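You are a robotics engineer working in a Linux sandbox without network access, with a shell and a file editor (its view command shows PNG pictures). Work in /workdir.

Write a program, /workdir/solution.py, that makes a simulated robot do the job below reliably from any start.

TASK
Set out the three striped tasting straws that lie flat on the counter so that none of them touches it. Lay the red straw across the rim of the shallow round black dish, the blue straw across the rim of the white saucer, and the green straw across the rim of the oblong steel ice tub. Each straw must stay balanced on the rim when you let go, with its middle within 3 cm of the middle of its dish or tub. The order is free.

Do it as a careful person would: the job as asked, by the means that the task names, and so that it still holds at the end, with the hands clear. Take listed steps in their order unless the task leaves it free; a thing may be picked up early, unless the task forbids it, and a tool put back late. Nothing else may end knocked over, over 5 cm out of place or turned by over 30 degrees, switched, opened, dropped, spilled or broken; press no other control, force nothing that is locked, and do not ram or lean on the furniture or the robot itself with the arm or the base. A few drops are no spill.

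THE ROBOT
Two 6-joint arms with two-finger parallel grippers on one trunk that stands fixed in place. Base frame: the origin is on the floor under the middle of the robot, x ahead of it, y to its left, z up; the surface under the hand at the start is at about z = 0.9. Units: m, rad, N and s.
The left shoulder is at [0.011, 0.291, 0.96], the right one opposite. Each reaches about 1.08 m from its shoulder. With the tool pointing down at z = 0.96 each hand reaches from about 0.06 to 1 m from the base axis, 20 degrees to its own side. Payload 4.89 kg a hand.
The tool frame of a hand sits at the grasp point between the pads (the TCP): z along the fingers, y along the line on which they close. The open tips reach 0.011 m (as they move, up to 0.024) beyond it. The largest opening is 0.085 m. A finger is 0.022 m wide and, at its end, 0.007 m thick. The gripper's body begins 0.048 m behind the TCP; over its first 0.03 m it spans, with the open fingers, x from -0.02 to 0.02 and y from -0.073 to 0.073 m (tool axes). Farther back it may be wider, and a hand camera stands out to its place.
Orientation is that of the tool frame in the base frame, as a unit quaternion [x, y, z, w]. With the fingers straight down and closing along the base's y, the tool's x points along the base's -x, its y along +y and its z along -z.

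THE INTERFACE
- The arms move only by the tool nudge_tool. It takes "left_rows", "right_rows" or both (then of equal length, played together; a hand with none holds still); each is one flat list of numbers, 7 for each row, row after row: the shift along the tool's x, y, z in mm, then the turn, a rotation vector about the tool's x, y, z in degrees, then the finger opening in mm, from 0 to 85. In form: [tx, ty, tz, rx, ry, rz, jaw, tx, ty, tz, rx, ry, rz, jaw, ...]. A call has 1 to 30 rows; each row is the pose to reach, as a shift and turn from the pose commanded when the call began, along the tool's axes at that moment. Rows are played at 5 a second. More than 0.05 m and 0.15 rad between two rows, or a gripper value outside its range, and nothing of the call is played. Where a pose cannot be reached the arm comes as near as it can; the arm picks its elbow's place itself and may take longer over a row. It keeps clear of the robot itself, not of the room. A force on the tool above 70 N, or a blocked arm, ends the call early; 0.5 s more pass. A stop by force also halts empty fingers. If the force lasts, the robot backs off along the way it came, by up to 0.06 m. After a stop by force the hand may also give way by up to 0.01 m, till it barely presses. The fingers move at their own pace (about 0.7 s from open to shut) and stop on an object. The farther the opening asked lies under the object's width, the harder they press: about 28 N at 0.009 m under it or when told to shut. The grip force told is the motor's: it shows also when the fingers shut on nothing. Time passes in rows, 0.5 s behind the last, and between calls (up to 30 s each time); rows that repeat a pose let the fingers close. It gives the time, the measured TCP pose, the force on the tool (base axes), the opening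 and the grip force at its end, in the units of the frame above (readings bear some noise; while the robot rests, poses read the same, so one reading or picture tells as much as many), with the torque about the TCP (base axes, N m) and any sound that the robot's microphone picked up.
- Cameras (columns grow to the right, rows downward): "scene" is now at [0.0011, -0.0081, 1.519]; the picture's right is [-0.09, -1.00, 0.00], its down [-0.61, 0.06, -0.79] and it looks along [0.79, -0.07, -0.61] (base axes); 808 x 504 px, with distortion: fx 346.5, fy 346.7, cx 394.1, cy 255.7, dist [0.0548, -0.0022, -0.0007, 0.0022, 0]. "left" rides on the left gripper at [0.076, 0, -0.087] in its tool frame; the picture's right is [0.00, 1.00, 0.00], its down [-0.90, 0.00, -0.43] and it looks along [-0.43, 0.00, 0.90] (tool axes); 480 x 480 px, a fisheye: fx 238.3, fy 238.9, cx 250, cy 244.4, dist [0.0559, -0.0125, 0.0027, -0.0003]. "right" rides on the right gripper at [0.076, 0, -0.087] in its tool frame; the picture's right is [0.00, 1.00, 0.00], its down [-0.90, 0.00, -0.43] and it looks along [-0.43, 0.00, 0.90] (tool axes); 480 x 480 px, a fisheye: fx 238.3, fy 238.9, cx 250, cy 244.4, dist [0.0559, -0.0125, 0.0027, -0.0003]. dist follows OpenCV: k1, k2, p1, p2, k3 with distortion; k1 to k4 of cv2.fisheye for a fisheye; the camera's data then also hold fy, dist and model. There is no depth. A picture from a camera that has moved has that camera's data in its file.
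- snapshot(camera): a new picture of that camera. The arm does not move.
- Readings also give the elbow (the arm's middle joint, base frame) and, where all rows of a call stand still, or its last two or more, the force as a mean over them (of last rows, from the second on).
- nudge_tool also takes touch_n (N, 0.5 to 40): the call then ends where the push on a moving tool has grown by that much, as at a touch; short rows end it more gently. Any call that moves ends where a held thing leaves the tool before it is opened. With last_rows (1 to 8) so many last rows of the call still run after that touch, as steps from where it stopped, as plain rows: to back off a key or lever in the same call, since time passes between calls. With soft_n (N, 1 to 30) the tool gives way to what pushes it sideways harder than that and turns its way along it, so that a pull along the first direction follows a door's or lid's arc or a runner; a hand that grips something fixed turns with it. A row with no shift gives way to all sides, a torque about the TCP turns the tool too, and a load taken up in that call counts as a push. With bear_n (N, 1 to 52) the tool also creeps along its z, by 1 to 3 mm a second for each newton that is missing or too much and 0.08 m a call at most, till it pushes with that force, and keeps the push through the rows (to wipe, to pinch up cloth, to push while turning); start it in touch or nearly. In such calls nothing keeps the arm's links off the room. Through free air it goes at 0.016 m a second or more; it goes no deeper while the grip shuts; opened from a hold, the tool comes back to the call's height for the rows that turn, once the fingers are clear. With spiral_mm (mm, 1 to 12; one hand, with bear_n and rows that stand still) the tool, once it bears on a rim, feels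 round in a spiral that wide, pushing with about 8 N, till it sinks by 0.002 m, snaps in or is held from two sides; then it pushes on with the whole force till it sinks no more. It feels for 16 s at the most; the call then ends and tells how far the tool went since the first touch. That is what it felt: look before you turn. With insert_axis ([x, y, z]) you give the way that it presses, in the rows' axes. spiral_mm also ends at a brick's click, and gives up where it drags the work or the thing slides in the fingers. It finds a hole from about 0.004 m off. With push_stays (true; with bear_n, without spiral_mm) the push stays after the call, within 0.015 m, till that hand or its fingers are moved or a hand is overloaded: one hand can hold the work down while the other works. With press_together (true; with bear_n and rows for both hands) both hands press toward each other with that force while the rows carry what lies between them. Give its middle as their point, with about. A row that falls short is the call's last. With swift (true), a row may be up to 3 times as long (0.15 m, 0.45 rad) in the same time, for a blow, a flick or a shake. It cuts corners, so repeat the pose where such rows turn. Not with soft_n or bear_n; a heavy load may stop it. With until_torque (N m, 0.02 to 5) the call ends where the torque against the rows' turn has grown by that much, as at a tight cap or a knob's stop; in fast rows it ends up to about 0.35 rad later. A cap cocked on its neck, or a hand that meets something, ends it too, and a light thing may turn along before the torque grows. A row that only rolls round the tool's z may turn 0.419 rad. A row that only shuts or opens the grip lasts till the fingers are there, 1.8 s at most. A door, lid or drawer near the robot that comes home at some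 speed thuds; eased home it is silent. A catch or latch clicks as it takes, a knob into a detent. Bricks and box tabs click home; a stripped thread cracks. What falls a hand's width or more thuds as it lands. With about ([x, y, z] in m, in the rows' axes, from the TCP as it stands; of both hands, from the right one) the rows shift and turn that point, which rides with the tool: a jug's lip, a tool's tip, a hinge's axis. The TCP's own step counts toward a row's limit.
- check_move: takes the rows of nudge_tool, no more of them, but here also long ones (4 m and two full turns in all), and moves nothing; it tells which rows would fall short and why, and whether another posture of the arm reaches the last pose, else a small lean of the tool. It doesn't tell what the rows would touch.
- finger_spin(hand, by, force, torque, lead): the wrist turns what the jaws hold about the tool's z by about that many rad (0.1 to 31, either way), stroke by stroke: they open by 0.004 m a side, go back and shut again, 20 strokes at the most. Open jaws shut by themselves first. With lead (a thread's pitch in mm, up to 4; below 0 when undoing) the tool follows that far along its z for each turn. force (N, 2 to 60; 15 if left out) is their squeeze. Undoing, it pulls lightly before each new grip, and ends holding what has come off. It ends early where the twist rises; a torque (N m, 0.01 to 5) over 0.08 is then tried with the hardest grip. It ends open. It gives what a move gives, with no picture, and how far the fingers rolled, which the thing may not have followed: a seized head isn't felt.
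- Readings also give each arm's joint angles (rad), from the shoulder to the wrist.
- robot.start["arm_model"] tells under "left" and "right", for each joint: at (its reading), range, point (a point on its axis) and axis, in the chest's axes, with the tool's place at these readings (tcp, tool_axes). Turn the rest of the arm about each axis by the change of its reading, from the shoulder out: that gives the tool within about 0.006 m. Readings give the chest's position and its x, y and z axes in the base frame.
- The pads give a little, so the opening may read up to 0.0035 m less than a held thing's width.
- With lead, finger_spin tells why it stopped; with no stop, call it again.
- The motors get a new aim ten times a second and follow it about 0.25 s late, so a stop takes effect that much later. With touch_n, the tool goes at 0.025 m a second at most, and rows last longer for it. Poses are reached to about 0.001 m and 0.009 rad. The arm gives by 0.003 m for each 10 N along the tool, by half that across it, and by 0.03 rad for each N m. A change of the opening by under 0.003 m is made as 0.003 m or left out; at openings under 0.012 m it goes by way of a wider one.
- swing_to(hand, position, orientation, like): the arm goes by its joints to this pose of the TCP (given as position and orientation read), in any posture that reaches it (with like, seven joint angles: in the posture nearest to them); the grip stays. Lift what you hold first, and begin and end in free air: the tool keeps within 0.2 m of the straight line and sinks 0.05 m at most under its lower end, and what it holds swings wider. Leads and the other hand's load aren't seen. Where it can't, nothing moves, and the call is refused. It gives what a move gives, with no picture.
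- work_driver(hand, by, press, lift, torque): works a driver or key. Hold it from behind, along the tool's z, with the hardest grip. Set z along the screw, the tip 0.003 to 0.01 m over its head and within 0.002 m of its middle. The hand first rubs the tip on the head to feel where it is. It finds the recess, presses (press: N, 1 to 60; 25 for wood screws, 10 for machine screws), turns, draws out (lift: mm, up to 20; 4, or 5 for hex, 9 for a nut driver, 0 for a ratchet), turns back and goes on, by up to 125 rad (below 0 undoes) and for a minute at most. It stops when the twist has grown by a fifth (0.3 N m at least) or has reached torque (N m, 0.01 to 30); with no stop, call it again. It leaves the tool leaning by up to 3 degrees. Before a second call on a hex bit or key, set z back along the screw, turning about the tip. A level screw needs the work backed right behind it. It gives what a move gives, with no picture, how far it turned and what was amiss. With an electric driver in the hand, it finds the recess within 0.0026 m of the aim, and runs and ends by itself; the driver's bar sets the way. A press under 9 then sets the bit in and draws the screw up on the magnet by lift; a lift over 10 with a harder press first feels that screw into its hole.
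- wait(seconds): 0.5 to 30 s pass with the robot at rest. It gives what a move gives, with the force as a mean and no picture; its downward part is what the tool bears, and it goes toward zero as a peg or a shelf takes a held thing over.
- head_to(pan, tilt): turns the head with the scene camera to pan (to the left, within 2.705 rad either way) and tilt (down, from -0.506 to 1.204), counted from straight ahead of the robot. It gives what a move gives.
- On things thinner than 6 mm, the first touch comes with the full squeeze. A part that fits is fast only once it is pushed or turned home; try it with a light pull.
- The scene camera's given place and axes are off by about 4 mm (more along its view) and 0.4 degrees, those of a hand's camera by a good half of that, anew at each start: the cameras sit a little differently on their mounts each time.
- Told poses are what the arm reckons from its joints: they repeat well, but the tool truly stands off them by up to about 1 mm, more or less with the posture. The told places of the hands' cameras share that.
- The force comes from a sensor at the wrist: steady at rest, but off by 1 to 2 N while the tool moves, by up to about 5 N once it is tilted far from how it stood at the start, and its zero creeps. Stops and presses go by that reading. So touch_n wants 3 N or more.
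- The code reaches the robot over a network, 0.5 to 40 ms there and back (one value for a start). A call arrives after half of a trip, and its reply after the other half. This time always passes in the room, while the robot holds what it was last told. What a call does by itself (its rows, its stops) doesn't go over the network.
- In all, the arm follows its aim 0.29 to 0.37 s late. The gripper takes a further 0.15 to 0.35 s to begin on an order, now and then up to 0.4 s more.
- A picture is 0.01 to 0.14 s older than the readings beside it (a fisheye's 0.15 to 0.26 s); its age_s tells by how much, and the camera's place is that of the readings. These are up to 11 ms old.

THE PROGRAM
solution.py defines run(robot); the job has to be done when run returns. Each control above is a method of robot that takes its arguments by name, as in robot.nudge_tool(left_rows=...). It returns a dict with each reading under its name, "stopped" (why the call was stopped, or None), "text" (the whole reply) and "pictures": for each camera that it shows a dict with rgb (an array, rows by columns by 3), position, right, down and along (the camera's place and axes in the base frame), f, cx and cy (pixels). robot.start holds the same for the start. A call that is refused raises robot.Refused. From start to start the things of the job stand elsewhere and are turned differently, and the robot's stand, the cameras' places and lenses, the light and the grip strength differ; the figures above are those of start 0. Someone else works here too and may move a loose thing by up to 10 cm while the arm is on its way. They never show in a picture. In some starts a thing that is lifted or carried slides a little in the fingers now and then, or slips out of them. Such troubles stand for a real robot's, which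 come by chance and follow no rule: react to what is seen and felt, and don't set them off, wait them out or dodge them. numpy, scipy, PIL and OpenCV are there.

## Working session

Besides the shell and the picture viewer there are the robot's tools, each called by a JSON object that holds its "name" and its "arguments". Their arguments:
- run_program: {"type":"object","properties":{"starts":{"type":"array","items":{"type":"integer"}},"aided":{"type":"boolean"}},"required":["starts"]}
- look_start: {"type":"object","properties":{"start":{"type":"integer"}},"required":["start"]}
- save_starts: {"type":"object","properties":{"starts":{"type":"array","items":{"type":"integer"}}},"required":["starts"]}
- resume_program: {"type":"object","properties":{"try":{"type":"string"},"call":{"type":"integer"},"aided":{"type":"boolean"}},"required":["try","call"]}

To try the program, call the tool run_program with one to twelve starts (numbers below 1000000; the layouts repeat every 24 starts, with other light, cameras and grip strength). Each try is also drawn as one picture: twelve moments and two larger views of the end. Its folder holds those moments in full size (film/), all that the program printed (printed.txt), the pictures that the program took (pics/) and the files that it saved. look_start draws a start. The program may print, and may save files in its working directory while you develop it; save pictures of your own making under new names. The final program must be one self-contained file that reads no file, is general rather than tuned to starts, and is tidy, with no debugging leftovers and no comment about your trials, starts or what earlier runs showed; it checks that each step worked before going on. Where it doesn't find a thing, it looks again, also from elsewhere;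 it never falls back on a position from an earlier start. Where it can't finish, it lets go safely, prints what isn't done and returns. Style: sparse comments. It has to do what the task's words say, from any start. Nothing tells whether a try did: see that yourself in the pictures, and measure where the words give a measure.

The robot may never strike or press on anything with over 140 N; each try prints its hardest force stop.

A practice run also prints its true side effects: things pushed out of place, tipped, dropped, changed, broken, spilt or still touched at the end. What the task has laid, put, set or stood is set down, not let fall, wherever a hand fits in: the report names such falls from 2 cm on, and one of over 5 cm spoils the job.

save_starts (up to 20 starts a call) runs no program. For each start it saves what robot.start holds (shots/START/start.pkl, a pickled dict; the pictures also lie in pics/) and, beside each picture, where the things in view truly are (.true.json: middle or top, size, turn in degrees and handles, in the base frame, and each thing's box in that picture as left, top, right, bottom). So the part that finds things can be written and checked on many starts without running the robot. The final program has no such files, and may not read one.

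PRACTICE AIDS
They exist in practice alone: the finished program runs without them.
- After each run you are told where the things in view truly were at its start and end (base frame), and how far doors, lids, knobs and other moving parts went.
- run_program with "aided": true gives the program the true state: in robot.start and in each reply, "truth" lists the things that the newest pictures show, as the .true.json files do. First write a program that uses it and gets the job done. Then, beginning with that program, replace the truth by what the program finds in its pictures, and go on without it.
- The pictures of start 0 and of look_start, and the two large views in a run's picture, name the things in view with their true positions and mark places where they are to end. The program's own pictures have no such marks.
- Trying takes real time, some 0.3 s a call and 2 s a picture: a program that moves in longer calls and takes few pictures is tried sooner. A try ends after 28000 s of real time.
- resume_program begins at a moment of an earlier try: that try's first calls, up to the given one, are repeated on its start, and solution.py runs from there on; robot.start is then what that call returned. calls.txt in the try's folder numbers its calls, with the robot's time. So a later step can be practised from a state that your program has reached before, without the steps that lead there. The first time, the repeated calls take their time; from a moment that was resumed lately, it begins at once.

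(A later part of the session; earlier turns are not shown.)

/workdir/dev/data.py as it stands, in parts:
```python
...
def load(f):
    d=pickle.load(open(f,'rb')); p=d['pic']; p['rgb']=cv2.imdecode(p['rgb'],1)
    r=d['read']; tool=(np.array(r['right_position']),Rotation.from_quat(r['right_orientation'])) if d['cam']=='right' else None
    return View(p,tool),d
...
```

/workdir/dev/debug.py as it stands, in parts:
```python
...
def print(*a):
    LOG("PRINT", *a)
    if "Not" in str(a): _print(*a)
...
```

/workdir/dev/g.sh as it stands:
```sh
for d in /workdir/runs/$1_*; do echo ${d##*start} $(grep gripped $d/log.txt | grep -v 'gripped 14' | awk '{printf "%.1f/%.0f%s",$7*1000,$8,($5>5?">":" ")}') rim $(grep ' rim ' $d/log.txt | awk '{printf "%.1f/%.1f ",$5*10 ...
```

```bash
cd /workdir && bash dev/g.sh 016; for s in 4 6; do echo == $s; awk '/DROP blue/{f=1} f' runs/016_start$s/log.txt | grep -v 'gripped 14' | cut -c1-190 | head -22; done
```

```text
11 6.5/0>5.7/2>6.1/0>5.3/4 6.1/0>6.5/0>5.7/2>5.7/2 6.1/0>6.1/0>5.7/3 6.1/0>6.1/0>5.3/3 6.5/0>5.7/2>5.7/0>4.2/18 5.7/3>6.1/0>5.3/3 6.1/0>6.5/0>5.7/2>5.7/3 6.1/0>6.1/0>5.3/4 rim 0.3/1.4 -1.1/2.2 -0.2/2.0
3 5.9/3>5.9/0>5.1/6 5.9/0>5.9/0>5.1/6 5.9/0>5.9/0>5.1/7 5.9/0>5.9/0>5.1/6 5.9/0>5.9/0>5.1/6 5.9/0>5.1/4>5.1/7 rim 0.3/2.0 0.3/2.4
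4 5.9/0>6.4/0>5.3/4>5.3/6 5.9/0>5.9/0>5.6/6 5.9/0>5.9/0>5.3/6 5.6/0>5.6/0>5.3/6 5.3/6>5.3/6>2.5/31 5.9/0>5.9/0>5.3/5 5.9/0>5.9/0>5.6/6 rim 1.8/1.7 0.7/1.9 0.1/2.1
6 5.6/3>5.9/0>5.2/7 5.9/0>5.9/0>5.6/7 5.9/0>5.9/0>5.2/6 5.9/0>5.9/0>2.2/35 5.9/0>5.9/0>5.2/7 rim 0.2/2.8 -0.6/1.9
7 5.7/3>5.9/0>5.1/6 5.9/0>5.9/0>4.1/0 5.7/0>5.7/0>5.1/0 5.7/3>5.9/0>5.1/6 5.9/0>5.9/0>5.1/6 5.9/0>5.9/0>5.1/6 rim 0.2/2.0 -0.2/2.5
9 6.0/0>6.0/0>5.3/5 6.0/0>6.0/0>5.3/4 6.0/0>6.0/0>5.3/6 5.5/0>5.5/1>5.3/6 6.0/0>5.5/0>5.5/7 6.0/1>6.0/0>5.3/5 6.0/0>6.0/0>5.5/6 rim -0.1/2.4 0.5/2.2 0.0/1.9
== 4
178 c148 p19 DROP blue [-0.0733  0.0155  0.    ]
180 c149 p19 SETBACK test drop blue
186 c155 p20 vessel saucer V[0.748 -0.130 y0 s0.78 e(-2 -2)]
187 c158 p21 locate blue S[0.705 -0.069 0.9215 y112.4 p-0.5 s1.00 e(-1 -0 -1)]
191 c162 p22 hover blue S[0.705 -0.068 0.9224 y112.2 p-0.4 s1.00 e(-1 1 -1)] False [ 0.     -0.001   0.0024]
191 c162 p22 grip [0. 0. 0.]
196 c164 p22 touch False [ 0.7053 -0.068   0.9174] 1.5000 [ 0.7049 -0.068   0.9224]
198 c165 p22 gripped 5.5000 1.2000 0.0053 5.9000
202 c167 p22 gripped 5.5000 1.3000 0.0053 5.7000
206 c169 p22 gripped 4.5000 0.7000 0.0025 30.9000
212 c174 p23 INHAND [ 1.7  0.3 21.7] (0.9600 0.9830) -110.0000 69
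212 c174 p23 held S[0.748 -0.130 0.9714 y-110.1 p-4.5 s1.00 e(0 1 0)] [ 0.7679  0.5607 -3.1792] [0.9966 0.0061 0.0819] 0.0025 31.2000
212 c174 p23 over saucer V[0.750 -0.132 y0 s0.87 e(0 -4)] [-110.    0.]
216 c177 p24 INHAND [ 1.7 -0.1 22.3] (0.9220 0.9300) -110.0000 69
216 c177 p24 held S[0.748 -0.129 0.9256 y-110.6 p-0.3 s1.00 e(-0 2 -0)] [ 0.3039  0.642  -1.9204] [0.9964 0.0025 0.0851] 0.0025 31.2000
222 c181 p24 rim 0.0007 1.9000
229 c187 p25 vessel saucer V[0.748 -0.130 y0 s0.76 e(-2 -2)]
231 c190 p26 locate blue S[0.747 -0.131 0.9205 y69.4 p0.2 s1.00 e(-1 0 -3)]
231 c190 p26 DONE blue
234 c196 p27 vessel tub V[0.592 0.222 y117 s0.71 e(1 -1)]
236 c199 p28 locate green S[0.491 0.103 0.9017 y89.6 p0.0 s1.00 e(-1 -1 -1)]
240 c203 p29 hover green S[0.492 0.104 0.9027 y89.5 p-0.1 s1.00 e(0 0 -0)] True [ 0.     -0.001   0.0024]
== 6
146 c119 p16 DROP blue [0.08  0.009 0.   ]
148 c120 p16 SETBACK test drop blue
154 c126 p17 vessel saucer V[0.806 -0.320 y0 s0.83 e(-2 -1)]
155 c129 p18 locate blue S[0.787 -0.401 0.9207 y83.4 p0.8 s1.00 e(-1 -1 -2)]
159 c133 p19 hover blue S[0.787 -0.400 0.9218 y83.2 p1.1 s1.00 e(-1 -0 -1)] False [ 0.     -0.      0.0017]
159 c133 p19 grip [0. 0. 0.]
166 c136 p19 touch False [ 0.787  -0.4003  0.9182] 2.3000 [ 0.7871 -0.4     0.9218]
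168 c137 p19 gripped 5.5000 2.0000 0.0059 0.1000
172 c139 p19 gripped 5.5000 2.6000 0.0059 0.0000
177 c141 p19 MOVED saucer (0.8080 -0.3200 0.9110) -69.0000 (0.8110 -0.3210 0.9110) -75.0000 (0.7867 -0.4004 0.9426)
177 c141 p19 gripped 4.5000 2.1000 0.0022 35.2000
182 c146 p20 INHAND [ 0.8  0.  21.3] (0.9650 0.9770) -110.0000 24
182 c146 p20 held S[0.805 -0.321 0.9708 y-110.1 p1.3 s1.00 e(-0 -0 -0)] [ 0.9487  0.2418 -2.9769] [ 0.9998  0.0073 -0.0208] 0.0022 34.9000
182 c146 p20 over saucer V[0.812 -0.326 y0 s0.85 e(1 -6)] [-110.    0.]
186 c149 p21 INHAND [ 1.2  0.1 20.8] (0.9230 0.9320) -110.0000 23
186 c149 p21 held S[0.806 -0.320 0.9277 y-110.6 p-0.2 s1.00 e(-0 0 -0)] [ 0.7831  0.3614 -3.3674] [ 0.9997  0.0077 -0.0213] 0.0022 35.4000
194 c155 p21 rim -0.0006 1.9000
202 c161 p22 vessel saucer V[0.814 -0.322 y0 s0.78 e(3 -2)]
204 c164 p23 locate blue S[0.805 -0.321 0.9206 y69.8 p0.0 s1.00 e(-1 -1 -2)]
204 c164 p23 DONE blue
207 c167 p24 vessel tub V[0.580 0.106 y72 s0.79 e(0 -2)]
210 c170 p25 locate green S[0.631 -0.120 0.9009 y89.8 p-0.1 s1.00 e(-0 -2 -2)]
```

```bash
cd /workdir && for s in 4 6; do echo == $s; awk '/DROP green/{f=1} f' runs/016_start$s/log.txt | grep -v 'gripped 14' | cut -c1-190 | head -14; done; echo == 7;  awk '/DROP blue/{f=1} f' runs/016_start7/log.txt | grep -v 'gripped 14' | cut -c1-190 | head -32
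```

```text
== 4
264 c217 p30 DROP green [0.0587 0.0099 0.    ]
266 c218 p30 SETBACK test drop green
272 c226 p31 vessel tub V[0.592 0.220 y120 s0.69 e(1 -3)]
273 c229 p32 locate green S[0.589 0.163 0.9482 y94.7 p-9.5 s1.00 e(0 -2 -1)]
277 c233 p33 hover green S[0.589 0.164 0.9494 y94.6 p-9.5 s1.00 e(0 -1 0)] False [ 0.     -0.001   0.0021]
277 c233 p33 grip [-0.0019  0.0295 -0.005 ]
282 c235 p33 touch False [0.5877 0.1942 0.9392] -0.2000 [0.5873 0.1936 0.9444]
284 c236 p33 gripped 5.5000 0.2000 0.0059 0.1000
288 c238 p33 gripped 5.5000 0.0000 0.0059 0.1000
292 c240 p33 gripped 4.5000 -0.3000 0.0056 5.7000
297 c245 p34 INHAND [30.4  0.7 20.5] (0.9690 0.9760) -75.0000 18
297 c245 p34 held S[0.592 0.220 0.9727 y-75.4 p0.1 s1.00 e(0 -1 1)] [31.1605  0.6536 -4.7312] [1.     0.007  0.0008] 0.0053 5.5000
297 c245 p34 over tub V[0.594 0.222 y117 s0.70 e(3 -1)] [-75.   0.]
300 c248 p35 INHAND [30.7  0.4 19.4] (0.9530 0.9600) -75.0000 18
== 6
241 c189 p27 DROP green [-0.0857  0.0245  0.    ]
243 c190 p27 SETBACK test drop green
249 c196 p28 vessel tub V[0.580 0.106 y72 s0.79 e(0 -2)]
251 c201 p29 locate green S[0.595 0.217 0.9392 y67.6 p-22.4 s0.77 e(0 -1 0)]
253 c208 p30 locate green S[0.596 0.218 0.9348 y67.7 p-21.2 s0.68 e(1 0 -4)]
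255 c214 p31 locate green S[0.596 0.218 0.9358 y67.8 p-21.4 s0.86 e(1 -0 -3)]
255 c219 p31 SETBACK the green straw is out of reach
258 c223 p32 vessel tub V[0.580 0.106 y72 s0.75 e(0 -2)]
261 c229 p33 locate green S[0.596 0.217 0.9366 y67.7 p-21.7 s0.91 e(1 -1 -2)]
262 c235 p34 locate green S[0.595 0.217 0.9375 y67.7 p-22.0 s0.82 e(0 -1 -2)]
264 c241 p35 locate green S[0.595 0.218 0.9366 y67.7 p-21.7 s0.86 e(0 -0 -2)]
264 c246 p35 SETBACK the green straw is out of reach
268 c250 p36 vessel tub V[0.580 0.106 y72 s0.74 e(0 -2)]
270 c256 p37 locate green S[0.596 0.218 0.9358 y67.8 p-21.5 s0.82 e(1 -0 -3)]
== 7
54 c33 p5 DROP blue [ 0.0657 -0.0431  0.    ]
56 c34 p5 SETBACK test drop blue
63 c43 p6 vessel saucer V[0.932 -0.204 y0 s0.91 e(0 -1)]
65 c50 p7 locate blue S[0.968 -0.334 0.9012 y65.1 p0.1 s0.77 e(-15 -39 -2)]
67 c57 p8 locate blue S[0.986 -0.293 0.9015 y65.3 p0.2 s0.86 e(3 2 -1)]
68 c65 p9 locate blue S[0.987 -0.293 0.9015 y65.3 p0.1 s0.86 e(4 2 -1)]
72 c71 p10 hover blue S[0.984 -0.292 0.9024 y65.0 p0.1 s0.91 e(1 3 -1)] True [ 0.     -0.0029 -0.0024]
72 c71 p10 grip [-0.0021 -0.0045 -0.    ]
79 c74 p10 touch True [ 0.9819 -0.2971  0.903 ] 0.8000 [ 0.9822 -0.2964  0.9024]
79 c74 p10 SETBACK the fingers did not get round the blue straw
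84 c82 p11 vessel saucer V[0.932 -0.204 y0 s0.90 e(0 -1)]
86 c90 p12 locate blue S[0.968 -0.334 0.9004 y65.6 p0.6 s0.77 e(-15 -39 -3)]
88 c97 p13 locate blue S[0.986 -0.293 0.9011 y65.2 p-0.4 s0.82 e(3 2 -2)]
90 c105 p14 locate blue S[0.968 -0.334 0.9014 y65.3 p0.3 s0.77 e(-15 -39 -2)]
94 c111 p15 hover blue S[0.988 -0.284 0.9031 y64.9 p-0.3 s0.77 e(5 11 0)] True [ 0.     -0.0028 -0.0024]
94 c111 p15 grip [0. 0. 0.]
100 c114 p15 touch True [ 0.9651 -0.3327  0.9028] 1.2000 [ 0.9655 -0.3324  0.9034]
103 c116 p15 gripped 5.5000 0.2000 0.0059 0.1000
107 c118 p15 gripped 5.5000 0.0000 0.0059 0.1000
111 c120 p15 gripped 4.5000 1.0000 0.0041 0.4000
113 c121 p15 SETBACK the grip on the blue straw failed
119 c129 p16 vessel saucer V[0.932 -0.202 y0 s0.87 e(0 1)]
121 c136 p17 locate blue S[0.987 -0.293 0.9035 y64.9 p0.1 s0.86 e(3 2 0)]
123 c144 p18 locate blue S[0.968 -0.334 0.9030 y65.0 p0.5 s0.77 e(-16 -39 0)]
124 c151 p19 locate blue S[0.986 -0.293 0.9041 y64.7 p-0.5 s0.82 e(2 2 1)]
128 c157 p20 hover blue S[0.984 -0.292 0.9050 y64.5 p-0.1 s0.91 e(0 3 2)] True [ 0.     -0.0028 -0.0049]
128 c157 p20 grip [-0.0022 -0.0045  0.    ]
136 c161 p20 touch True [ 0.9817 -0.2969  0.903 ] 1.7000 [ 0.9817 -0.2964  0.905 ]
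136 c161 p20 SETBACK the fingers did not get round the blue straw
141 c169 p21 vessel saucer V[0.932 -0.202 y0 s0.87 e(0 1)]
143 c177 p22 locate blue S[0.987 -0.293 0.9042 y64.6 p-0.4 s0.86 e(3 2 1)]
145 c185 p23 locate blue S[0.987 -0.293 0.9037 y65.1 p0.5 s0.86 e(3 2 1)]
```

```bash
cd /workdir && python3 - <<'E'
import glob,re
for f in sorted(glob.glob('runs/01[2356]_*/log.txt')):
    cur=None
    for l in open(f):
        w=l.split()
        if w[3]=='touch':
            m=re.search(r'(True|False) \[(.*?)\] (\S+)',l); cur=[f[5:].split('/')[0].replace('_start',':'),m[1][0],'%.1f'%((float(m[2].split()[2])-.9)*1000),'%.1f'%float(m[3]),'|']
        if w[3]=='gripped' and cur:
            try: j,p,wd,F=map(float,w[4:8])
            except: continue
            cur.append('%.1f'%p if j>10 else '[%.1f %.1f/%.0f]'%(p,wd*1000,F))
            if j<5:
                if F>10 or f[5:8]=='013': print(('BROKE ' if F>10 else '      ')+' '.join(cur))
                cur=None
E
```

```text
      013:0 T 0.3 0.6 | [0.1 6.0/2] 0.1 [0.3 5.1/4]
      013:0 T 0.2 0.6 | [-0.1 6.0/0] 0.3 [0.1 5.1/4]
      013:0 T 0.2 0.7 | [0.1 6.0/0] 0.7 [0.1 5.1/4]
      013:10 T 0.2 0.9 | [0.8 6.4/0] 0.1 [0.3 5.3/5]
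      013:10 T 0.1 0.7 | [0.4 5.9/3] 0.4 [0.6 5.3/7]
      013:10 T 0.2 0.6 | [0.2 5.9/0] 0.4 [0.2 5.3/7]
      013:12 T -0.5 0.5 | [0.2 6.3/0] 0.3 [0.2 5.3/4]
      013:12 T -0.5 0.5 | [-0.2 5.7/2] -0.1 [-0.4 5.3/5]
      013:12 T -0.2 0.4 | [0.7 6.1/0] 0.3 [0.5 5.3/5]
      013:12 T -0.4 0.8 | [0.2 6.1/0] 0.7 [0.6 5.3/5]
BROKE 013:13 T 0.1 0.6 | [0.2 6.4/0] 0.3 [0.4 3.1/26]
      013:13 T -0.1 0.7 | [0.3 5.9/0] 0.3 [0.3 5.3/4]
      013:13 T -0.3 0.1 | [0.0 5.9/0] 0.0 [0.0 5.3/5]
      013:15 T -0.4 0.9 | [0.5 5.9/2] 0.4 [0.4 5.2/7]
      013:15 T -0.2 1.2 | [0.6 5.9/0] 0.6 [0.9 5.2/6]
      013:15 T -0.4 0.9 | [0.6 5.9/0] 0.4 [0.4 5.2/6]
      013:16 T -0.4 0.3 | [0.0 6.0/0] 0.1 [-0.1 5.2/3]
      013:16 T -0.4 0.5 | [0.0 6.0/0] 0.2 [0.0 5.2/4]
      013:16 T -0.4 0.2 | [0.5 6.0/0] 0.3 [0.6 5.2/4]
      013:17 T -0.3 0.6 | [0.3 6.4/0] 0.8 [0.7 5.3/4]
      013:17 T -0.2 0.7 | [-0.1 5.9/0] 0.4 [0.1 5.3/6]
      013:17 T -0.1 0.2 | [0.0 5.9/0] 0.0 [0.1 5.3/6]
BROKE 013:18 T 0.2 1.3 | [0.4 6.8/0] 0.5 [0.4 2.4/28]
      013:18 T -0.1 1.0 | [-0.1 6.0/0] 0.5 [-0.1 5.2/6]
      013:18 T 0.0 1.1 | [0.3 6.0/0] 0.4 [0.2 5.2/5]
      013:19 T 0.5 0.9 | [0.0 5.9/2] -0.3 [-0.5 5.1/5]
      013:19 T 0.5 0.5 | [0.2 5.9/0] 0.6 [0.6 5.1/5]
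      013:19 T 0.7 0.2 | [0.0 5.9/0] 0.0 [0.2 5.1/4]
BROKE 013:19 T 0.7 0.7 | [0.3 6.2/0] 0.2 [0.4 2.7/27]
      013:8 T -0.7 -0.4 | [-0.7 5.9/3] -0.5 [-0.4 5.3/6]
      013:8 T -0.4 0.2 | [-0.2 5.9/0] 0.0 [0.1 5.3/6]
      013:8 T -0.6 0.8 | [-0.3 5.9/0] -0.4 [0.2 5.3/5]
      013:8 T -0.4 0.6 | [0.1 5.9/0] 0.1 [0.5 5.3/6]
      013:8 T -0.6 0.3 | [0.1 5.9/0] 0.3 [0.1 5.3/6]
      013:8 T -0.7 -0.1 | [-0.3 5.9/0] -0.3 [-0.6 5.3/5]
BROKE 016:11 F 17.8 2.5 | [1.6 6.5/0] [1.7 5.7/2] [1.5 5.7/0] [2.3 4.2/18]
BROKE 016:4 F 17.4 1.5 | [1.2 5.3/6] [1.3 5.3/6] [0.7 2.5/31]
BROKE 016:6 F 18.2 2.3 | [2.0 5.9/0] [2.6 5.9/0] [2.1 2.2/35]
```

```bash
cd /workdir && python3 - <<'E'
import glob,json,pickle
S=set()
for f in sorted(glob.glob('shots/*/pics/*scene*.true.json')):
    D=json.load(open(f)); D=D if isinstance(D,list) else D.get('things',D)
    for t in D:
        if t['name'] in('saucer','rimming dish','ice tub'): S.add((t['name'],tuple(t['size'])))
for s in sorted(S): print(s)
d=pickle.load(open('runs/016_start6/s018.pkl','rb'))
print([t for t in d['truth'] if t['name'] in('saucer','paper straw')])
import cv2,numpy as np
ims=[cv2.imdecode(pickle.load(open(f,'rb'))['pic']['rgb'],1)[...,::-1] for f in ('runs/016_start6/s018.pkl','runs/016_start6/s029.pkl','runs/016_start7/s008.pkl','runs/016_start7/s010.pkl')]
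cv2.imwrite('dev/t.png',np.vstack([np.hstack(ims[:2]),np.hstack(ims[2:])]))
E
```

```text
('ice tub', (0.15, 0.09, 0.05))
('rimming dish', (0.148, 0.144, 0.026))
('saucer', (0.15, 0.148, 0.02))
[{'name': 'paper straw', 'centre': [0.853, -0.01, 0.929], 'size': [0.197, 0.006, 0.006], 'yaw': -110.0, 'tilt': 23, 'foot_top_z': [0.925, 0.933]}, {'name': 'paper straw', 'centre': [0.788, -0.4, 0.923], 'size': [0.197, 0.006, 0.006], 'yaw': -96.0, 'tilt': 23, 'foot_top_z': [0.917, 0.928]}, {'name': 'saucer', 'centre': [0.808, -0.319, 0.91], 'size': [0.15, 0.148, 0.02], 'yaw': -69.0, 'tilt': 0, 'foot_top_z': [0.9, 0.92]}, {'name': 'paper straw', 'centre': [0.631, -0.118, 0.903], 'size': [0.197, 0.006, 0.006], 'yaw': -90.0, 'tilt': 0, 'foot_top_z': [0.9, 0.906]}]
```

View /workdir/dev/t.png

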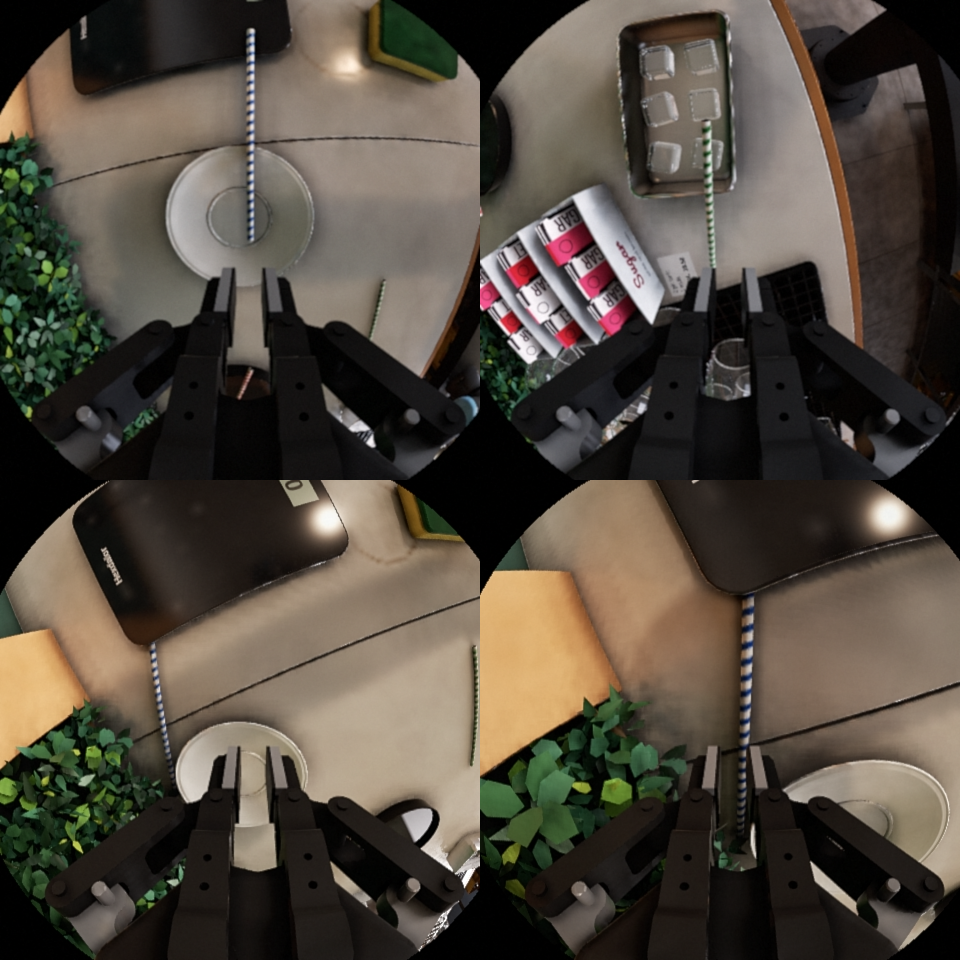

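```bash
cd /workdir && for d in runs/015_start10 runs/015_start19 runs/016_start{3,4,6,7,9,11}; do echo == $d; awk '/DROP|slipped/{print substr($0,1,90); f=1} f&&/hover/{print "     " substr($0,1,95); f=0} /DONE/{if(!s[$5]++)print "   done " substr(last,1,90)} {last=$0}' $d/log.txt; done
```

```text
== runs/015_start10
   done 73 c53 p8 locate red S[0.794 0.009 0.9284 y89.9 p-0.1 s1.00 e(0 -3 -1)]
   done 128 c93 p15 locate blue S[0.740 -0.267 0.9215 y89.9 p-0.1 s1.00 e(-1 -3 -2)]
164 c116 p18 SETBACK the straw slipped out of the fingers
     183 c147 p25 hover green S[0.631 -0.116 0.9030 y90.0 p0.1 s1.00 e(-0 -1 0)] True [ 0.     -0.00
   done 231 c182 p29 locate green S[0.527 0.227 0.9524 y89.8 p0.2 s1.00 e(-0 -3 -1)]
== runs/015_start19
50 c31 p4 SETBACK the straw slipped out of the fingers
     62 c47 p7 hover red S[0.645 -0.089 0.9132 y88.9 p-5.9 s1.00 e(1 4 0)] False [ 0.     -0.0008  0
   done 102 c81 p11 locate red S[0.814 0.003 0.9286 y90.2 p-0.4 s1.00 e(2 3 -0)]
   done 153 c121 p18 locate blue S[0.681 -0.251 0.9219 y89.7 p-0.2 s1.00 e(1 1 -1)]
   done 208 c166 p25 locate green S[0.495 0.257 0.9519 y74.7 p-0.3 s1.00 e(1 0 -1)]
== runs/016_start3
52 c29 p5 DROP blue [ 0.0699 -0.0347  0.    ]
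     66 c43 p8 hover blue S[0.871 -0.217 0.9211 y108.1 p10.9 s1.00 e(1 -4 -1)] False [0.     0.0015 
   done 106 c72 p12 locate blue S[0.820 -0.163 0.9216 y69.6 p-0.3 s1.00 e(-1 -6 -1)]
145 c99 p16 DROP red [ 0.0651 -0.0141  0.    ]
     158 c114 p19 hover red S[0.712 -0.018 0.9299 y79.4 p-10.1 s1.00 e(-1 -6 1)] False [0.     0.001
   done 202 c148 p23 locate red S[0.712 0.051 0.9279 y70.1 p-0.3 s1.00 e(-2 -7 -1)]
235 c171 p26 SETBACK the straw slipped out of the fingers
     249 c185 p29 hover green S[0.520 -0.025 0.9027 y92.0 p-0.1 s1.00 e(-0 -10 -0)] True [0.     0.0
275 c199 p30 DROP green [-0.0745  0.0196  0.    ]
== runs/016_start4
59 c38 p5 DROP red [ 0.08  -0.025  0.   ]
     73 c60 p8 hover red S[0.860 0.010 0.9243 y113.6 p14.0 s0.45 e(1 -4 -1)] False [ 0.     -0.0011 
   done 115 c100 p12 locate red S[0.799 0.070 0.9276 y69.2 p-0.1 s1.00 e(-1 -5 -1)]
145 c122 p15 SETBACK the straw slipped out of the fingers
     156 c135 p18 hover blue S[0.701 -0.116 0.9227 y92.0 p-0.0 s1.00 e(-1 1 -0)] False [ 0.     -0.0
178 c148 p19 DROP blue [-0.0733  0.0155  0.    ]
     191 c162 p22 hover blue S[0.705 -0.068 0.9224 y112.2 p-0.4 s1.00 e(-1 1 -1)] False [ 0.     -0.
   done 231 c190 p26 locate blue S[0.747 -0.131 0.9205 y69.4 p0.2 s1.00 e(-1 0 -3)]
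264 c217 p30 DROP green [0.0587 0.0099 0.    ]
     277 c233 p33 hover green S[0.589 0.164 0.9494 y94.6 p-9.5 s1.00 e(0 -1 0)] False [ 0.     -0.00
   done 316 c266 p37 locate green S[0.593 0.219 0.9514 y104.5 p-0.1 s1.00 e(1 -1 -2)]
== runs/016_start6
54 c33 p5 DROP red [-0.0392  0.01    0.    ]
     67 c55 p8 hover red S[0.840 0.027 0.9235 y96.2 p9.9 s1.00 e(-1 -0 -1)] False [ 0.     -0.      
   done 109 c94 p12 locate red S[0.853 -0.011 0.9267 y69.8 p0.1 s1.00 e(0 -1 -2)]
146 c119 p16 DROP blue [0.08  0.009 0.   ]
     159 c133 p19 hover blue S[0.787 -0.400 0.9218 y83.2 p1.1 s1.00 e(-1 -0 -1)] False [ 0.     -0. 
   done 204 c164 p23 locate blue S[0.805 -0.321 0.9206 y69.8 p0.0 s1.00 e(-1 -1 -2)]
241 c189 p27 DROP green [-0.0857  0.0245  0.    ]
== runs/016_start7
54 c33 p5 DROP blue [ 0.0657 -0.0431  0.    ]
     72 c71 p10 hover blue S[0.984 -0.292 0.9024 y65.0 p0.1 s0.91 e(1 3 -1)] True [ 0.     -0.0029 -
285 c387 p48 DROP red [-0.0408  0.0425  0.    ]
     298 c405 p51 hover red S[0.723 0.069 0.9292 y82.9 p-0.0 s1.00 e(-0 1 0)] False [ 0.     -0.0028
   done 342 c441 p55 locate red S[0.758 0.023 0.9281 y69.3 p-0.2 s1.00 e(1 1 -1)]
   done 411 c512 p65 locate green S[0.539 0.271 0.9515 y69.8 p0.1 s0.73 e(1 1 -2)]
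== runs/016_start9
53 c29 p5 SETBACK the straw slipped out of the fingers
     64 c43 p8 hover blue S[0.867 -0.326 0.9231 y87.6 p0.0 s1.00 e(-0 4 0)] False [ 0.      0.0002 -
   done 107 c76 p12 locate blue S[0.885 -0.316 0.9213 y70.3 p0.0 s1.00 e(2 2 -2)]
139 c99 p15 SETBACK the straw slipped out of the fingers
     154 c115 p19 hover red S[0.515 -0.145 0.9023 y89.8 p0.2 s1.00 e(1 4 -1)] True [ 0.      0.0002 
179 c129 p20 DROP red [0.0687 0.0213 0.    ]
     193 c143 p23 hover red S[0.789 -0.170 0.9294 y116.3 p14.8 s1.00 e(-1 3 1)] False [ 0.      0.00
   done 236 c175 p27 locate red S[0.778 -0.098 0.9280 y69.8 p-0.2 s1.00 e(1 3 -1)]
274 c199 p31 DROP green [-0.0771  0.0311  0.    ]
     300 c264 p40 hover green S[0.575 0.243 0.9405 y70.7 p-16.9 s1.00 e(1 3 -1)] False [ 0.      0.0
   done 339 c293 p44 locate green S[0.579 0.160 0.9505 y69.7 p0.0 s1.00 e(1 2 -3)]
== runs/016_start11
54 c36 p4 SETBACK the straw slipped out of the fingers
     66 c58 p7 hover red S[0.812 0.059 0.9283 y89.3 p0.4 s1.00 e(-0 0 -1)] False [ 0.     -0.0014  0
94 c78 p8 DROP red [0.0354 0.0165 0.    ]
     107 c100 p11 hover red S[0.820 0.048 0.9196 y105.2 p-9.2 s0.82 e(-5 17 -4)] False [ 0.     -0.0
   done 151 c144 p16 locate red S[0.832 0.065 0.9253 y69.8 p0.8 s1.00 e(-1 -3 -4)]
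185 c169 p20 DROP blue [0.0358 0.0447 0.    ]
     198 c183 p23 hover blue S[0.717 -0.304 0.9221 y98.1 p0.3 s1.00 e(-0 2 -1)] False [ 0.     -0.00
   done 246 c217 p27 locate blue S[0.756 -0.260 0.9211 y69.7 p-0.1 s1.00 e(-0 1 -2)]
279 c239 p30 SETBACK the straw slipped out of the fingers
     293 c255 p34 hover green S[0.546 0.002 0.9305 y91.5 p15.8 s1.00 e(-0 4 1)] False [ 0.     -0.00
320 c270 p35 DROP green [-0.044   0.0199  0.    ]
     332 c284 p38 hover green S[0.515 0.192 0.9527 y77.3 p0.0 s1.00 e(0 3 -0)] False [ 0.     -0.001
   done 371 c314 p42 locate green S[0.522 0.143 0.9510 y70.0 p0.2 s1.00 e(1 2 -2)]
```

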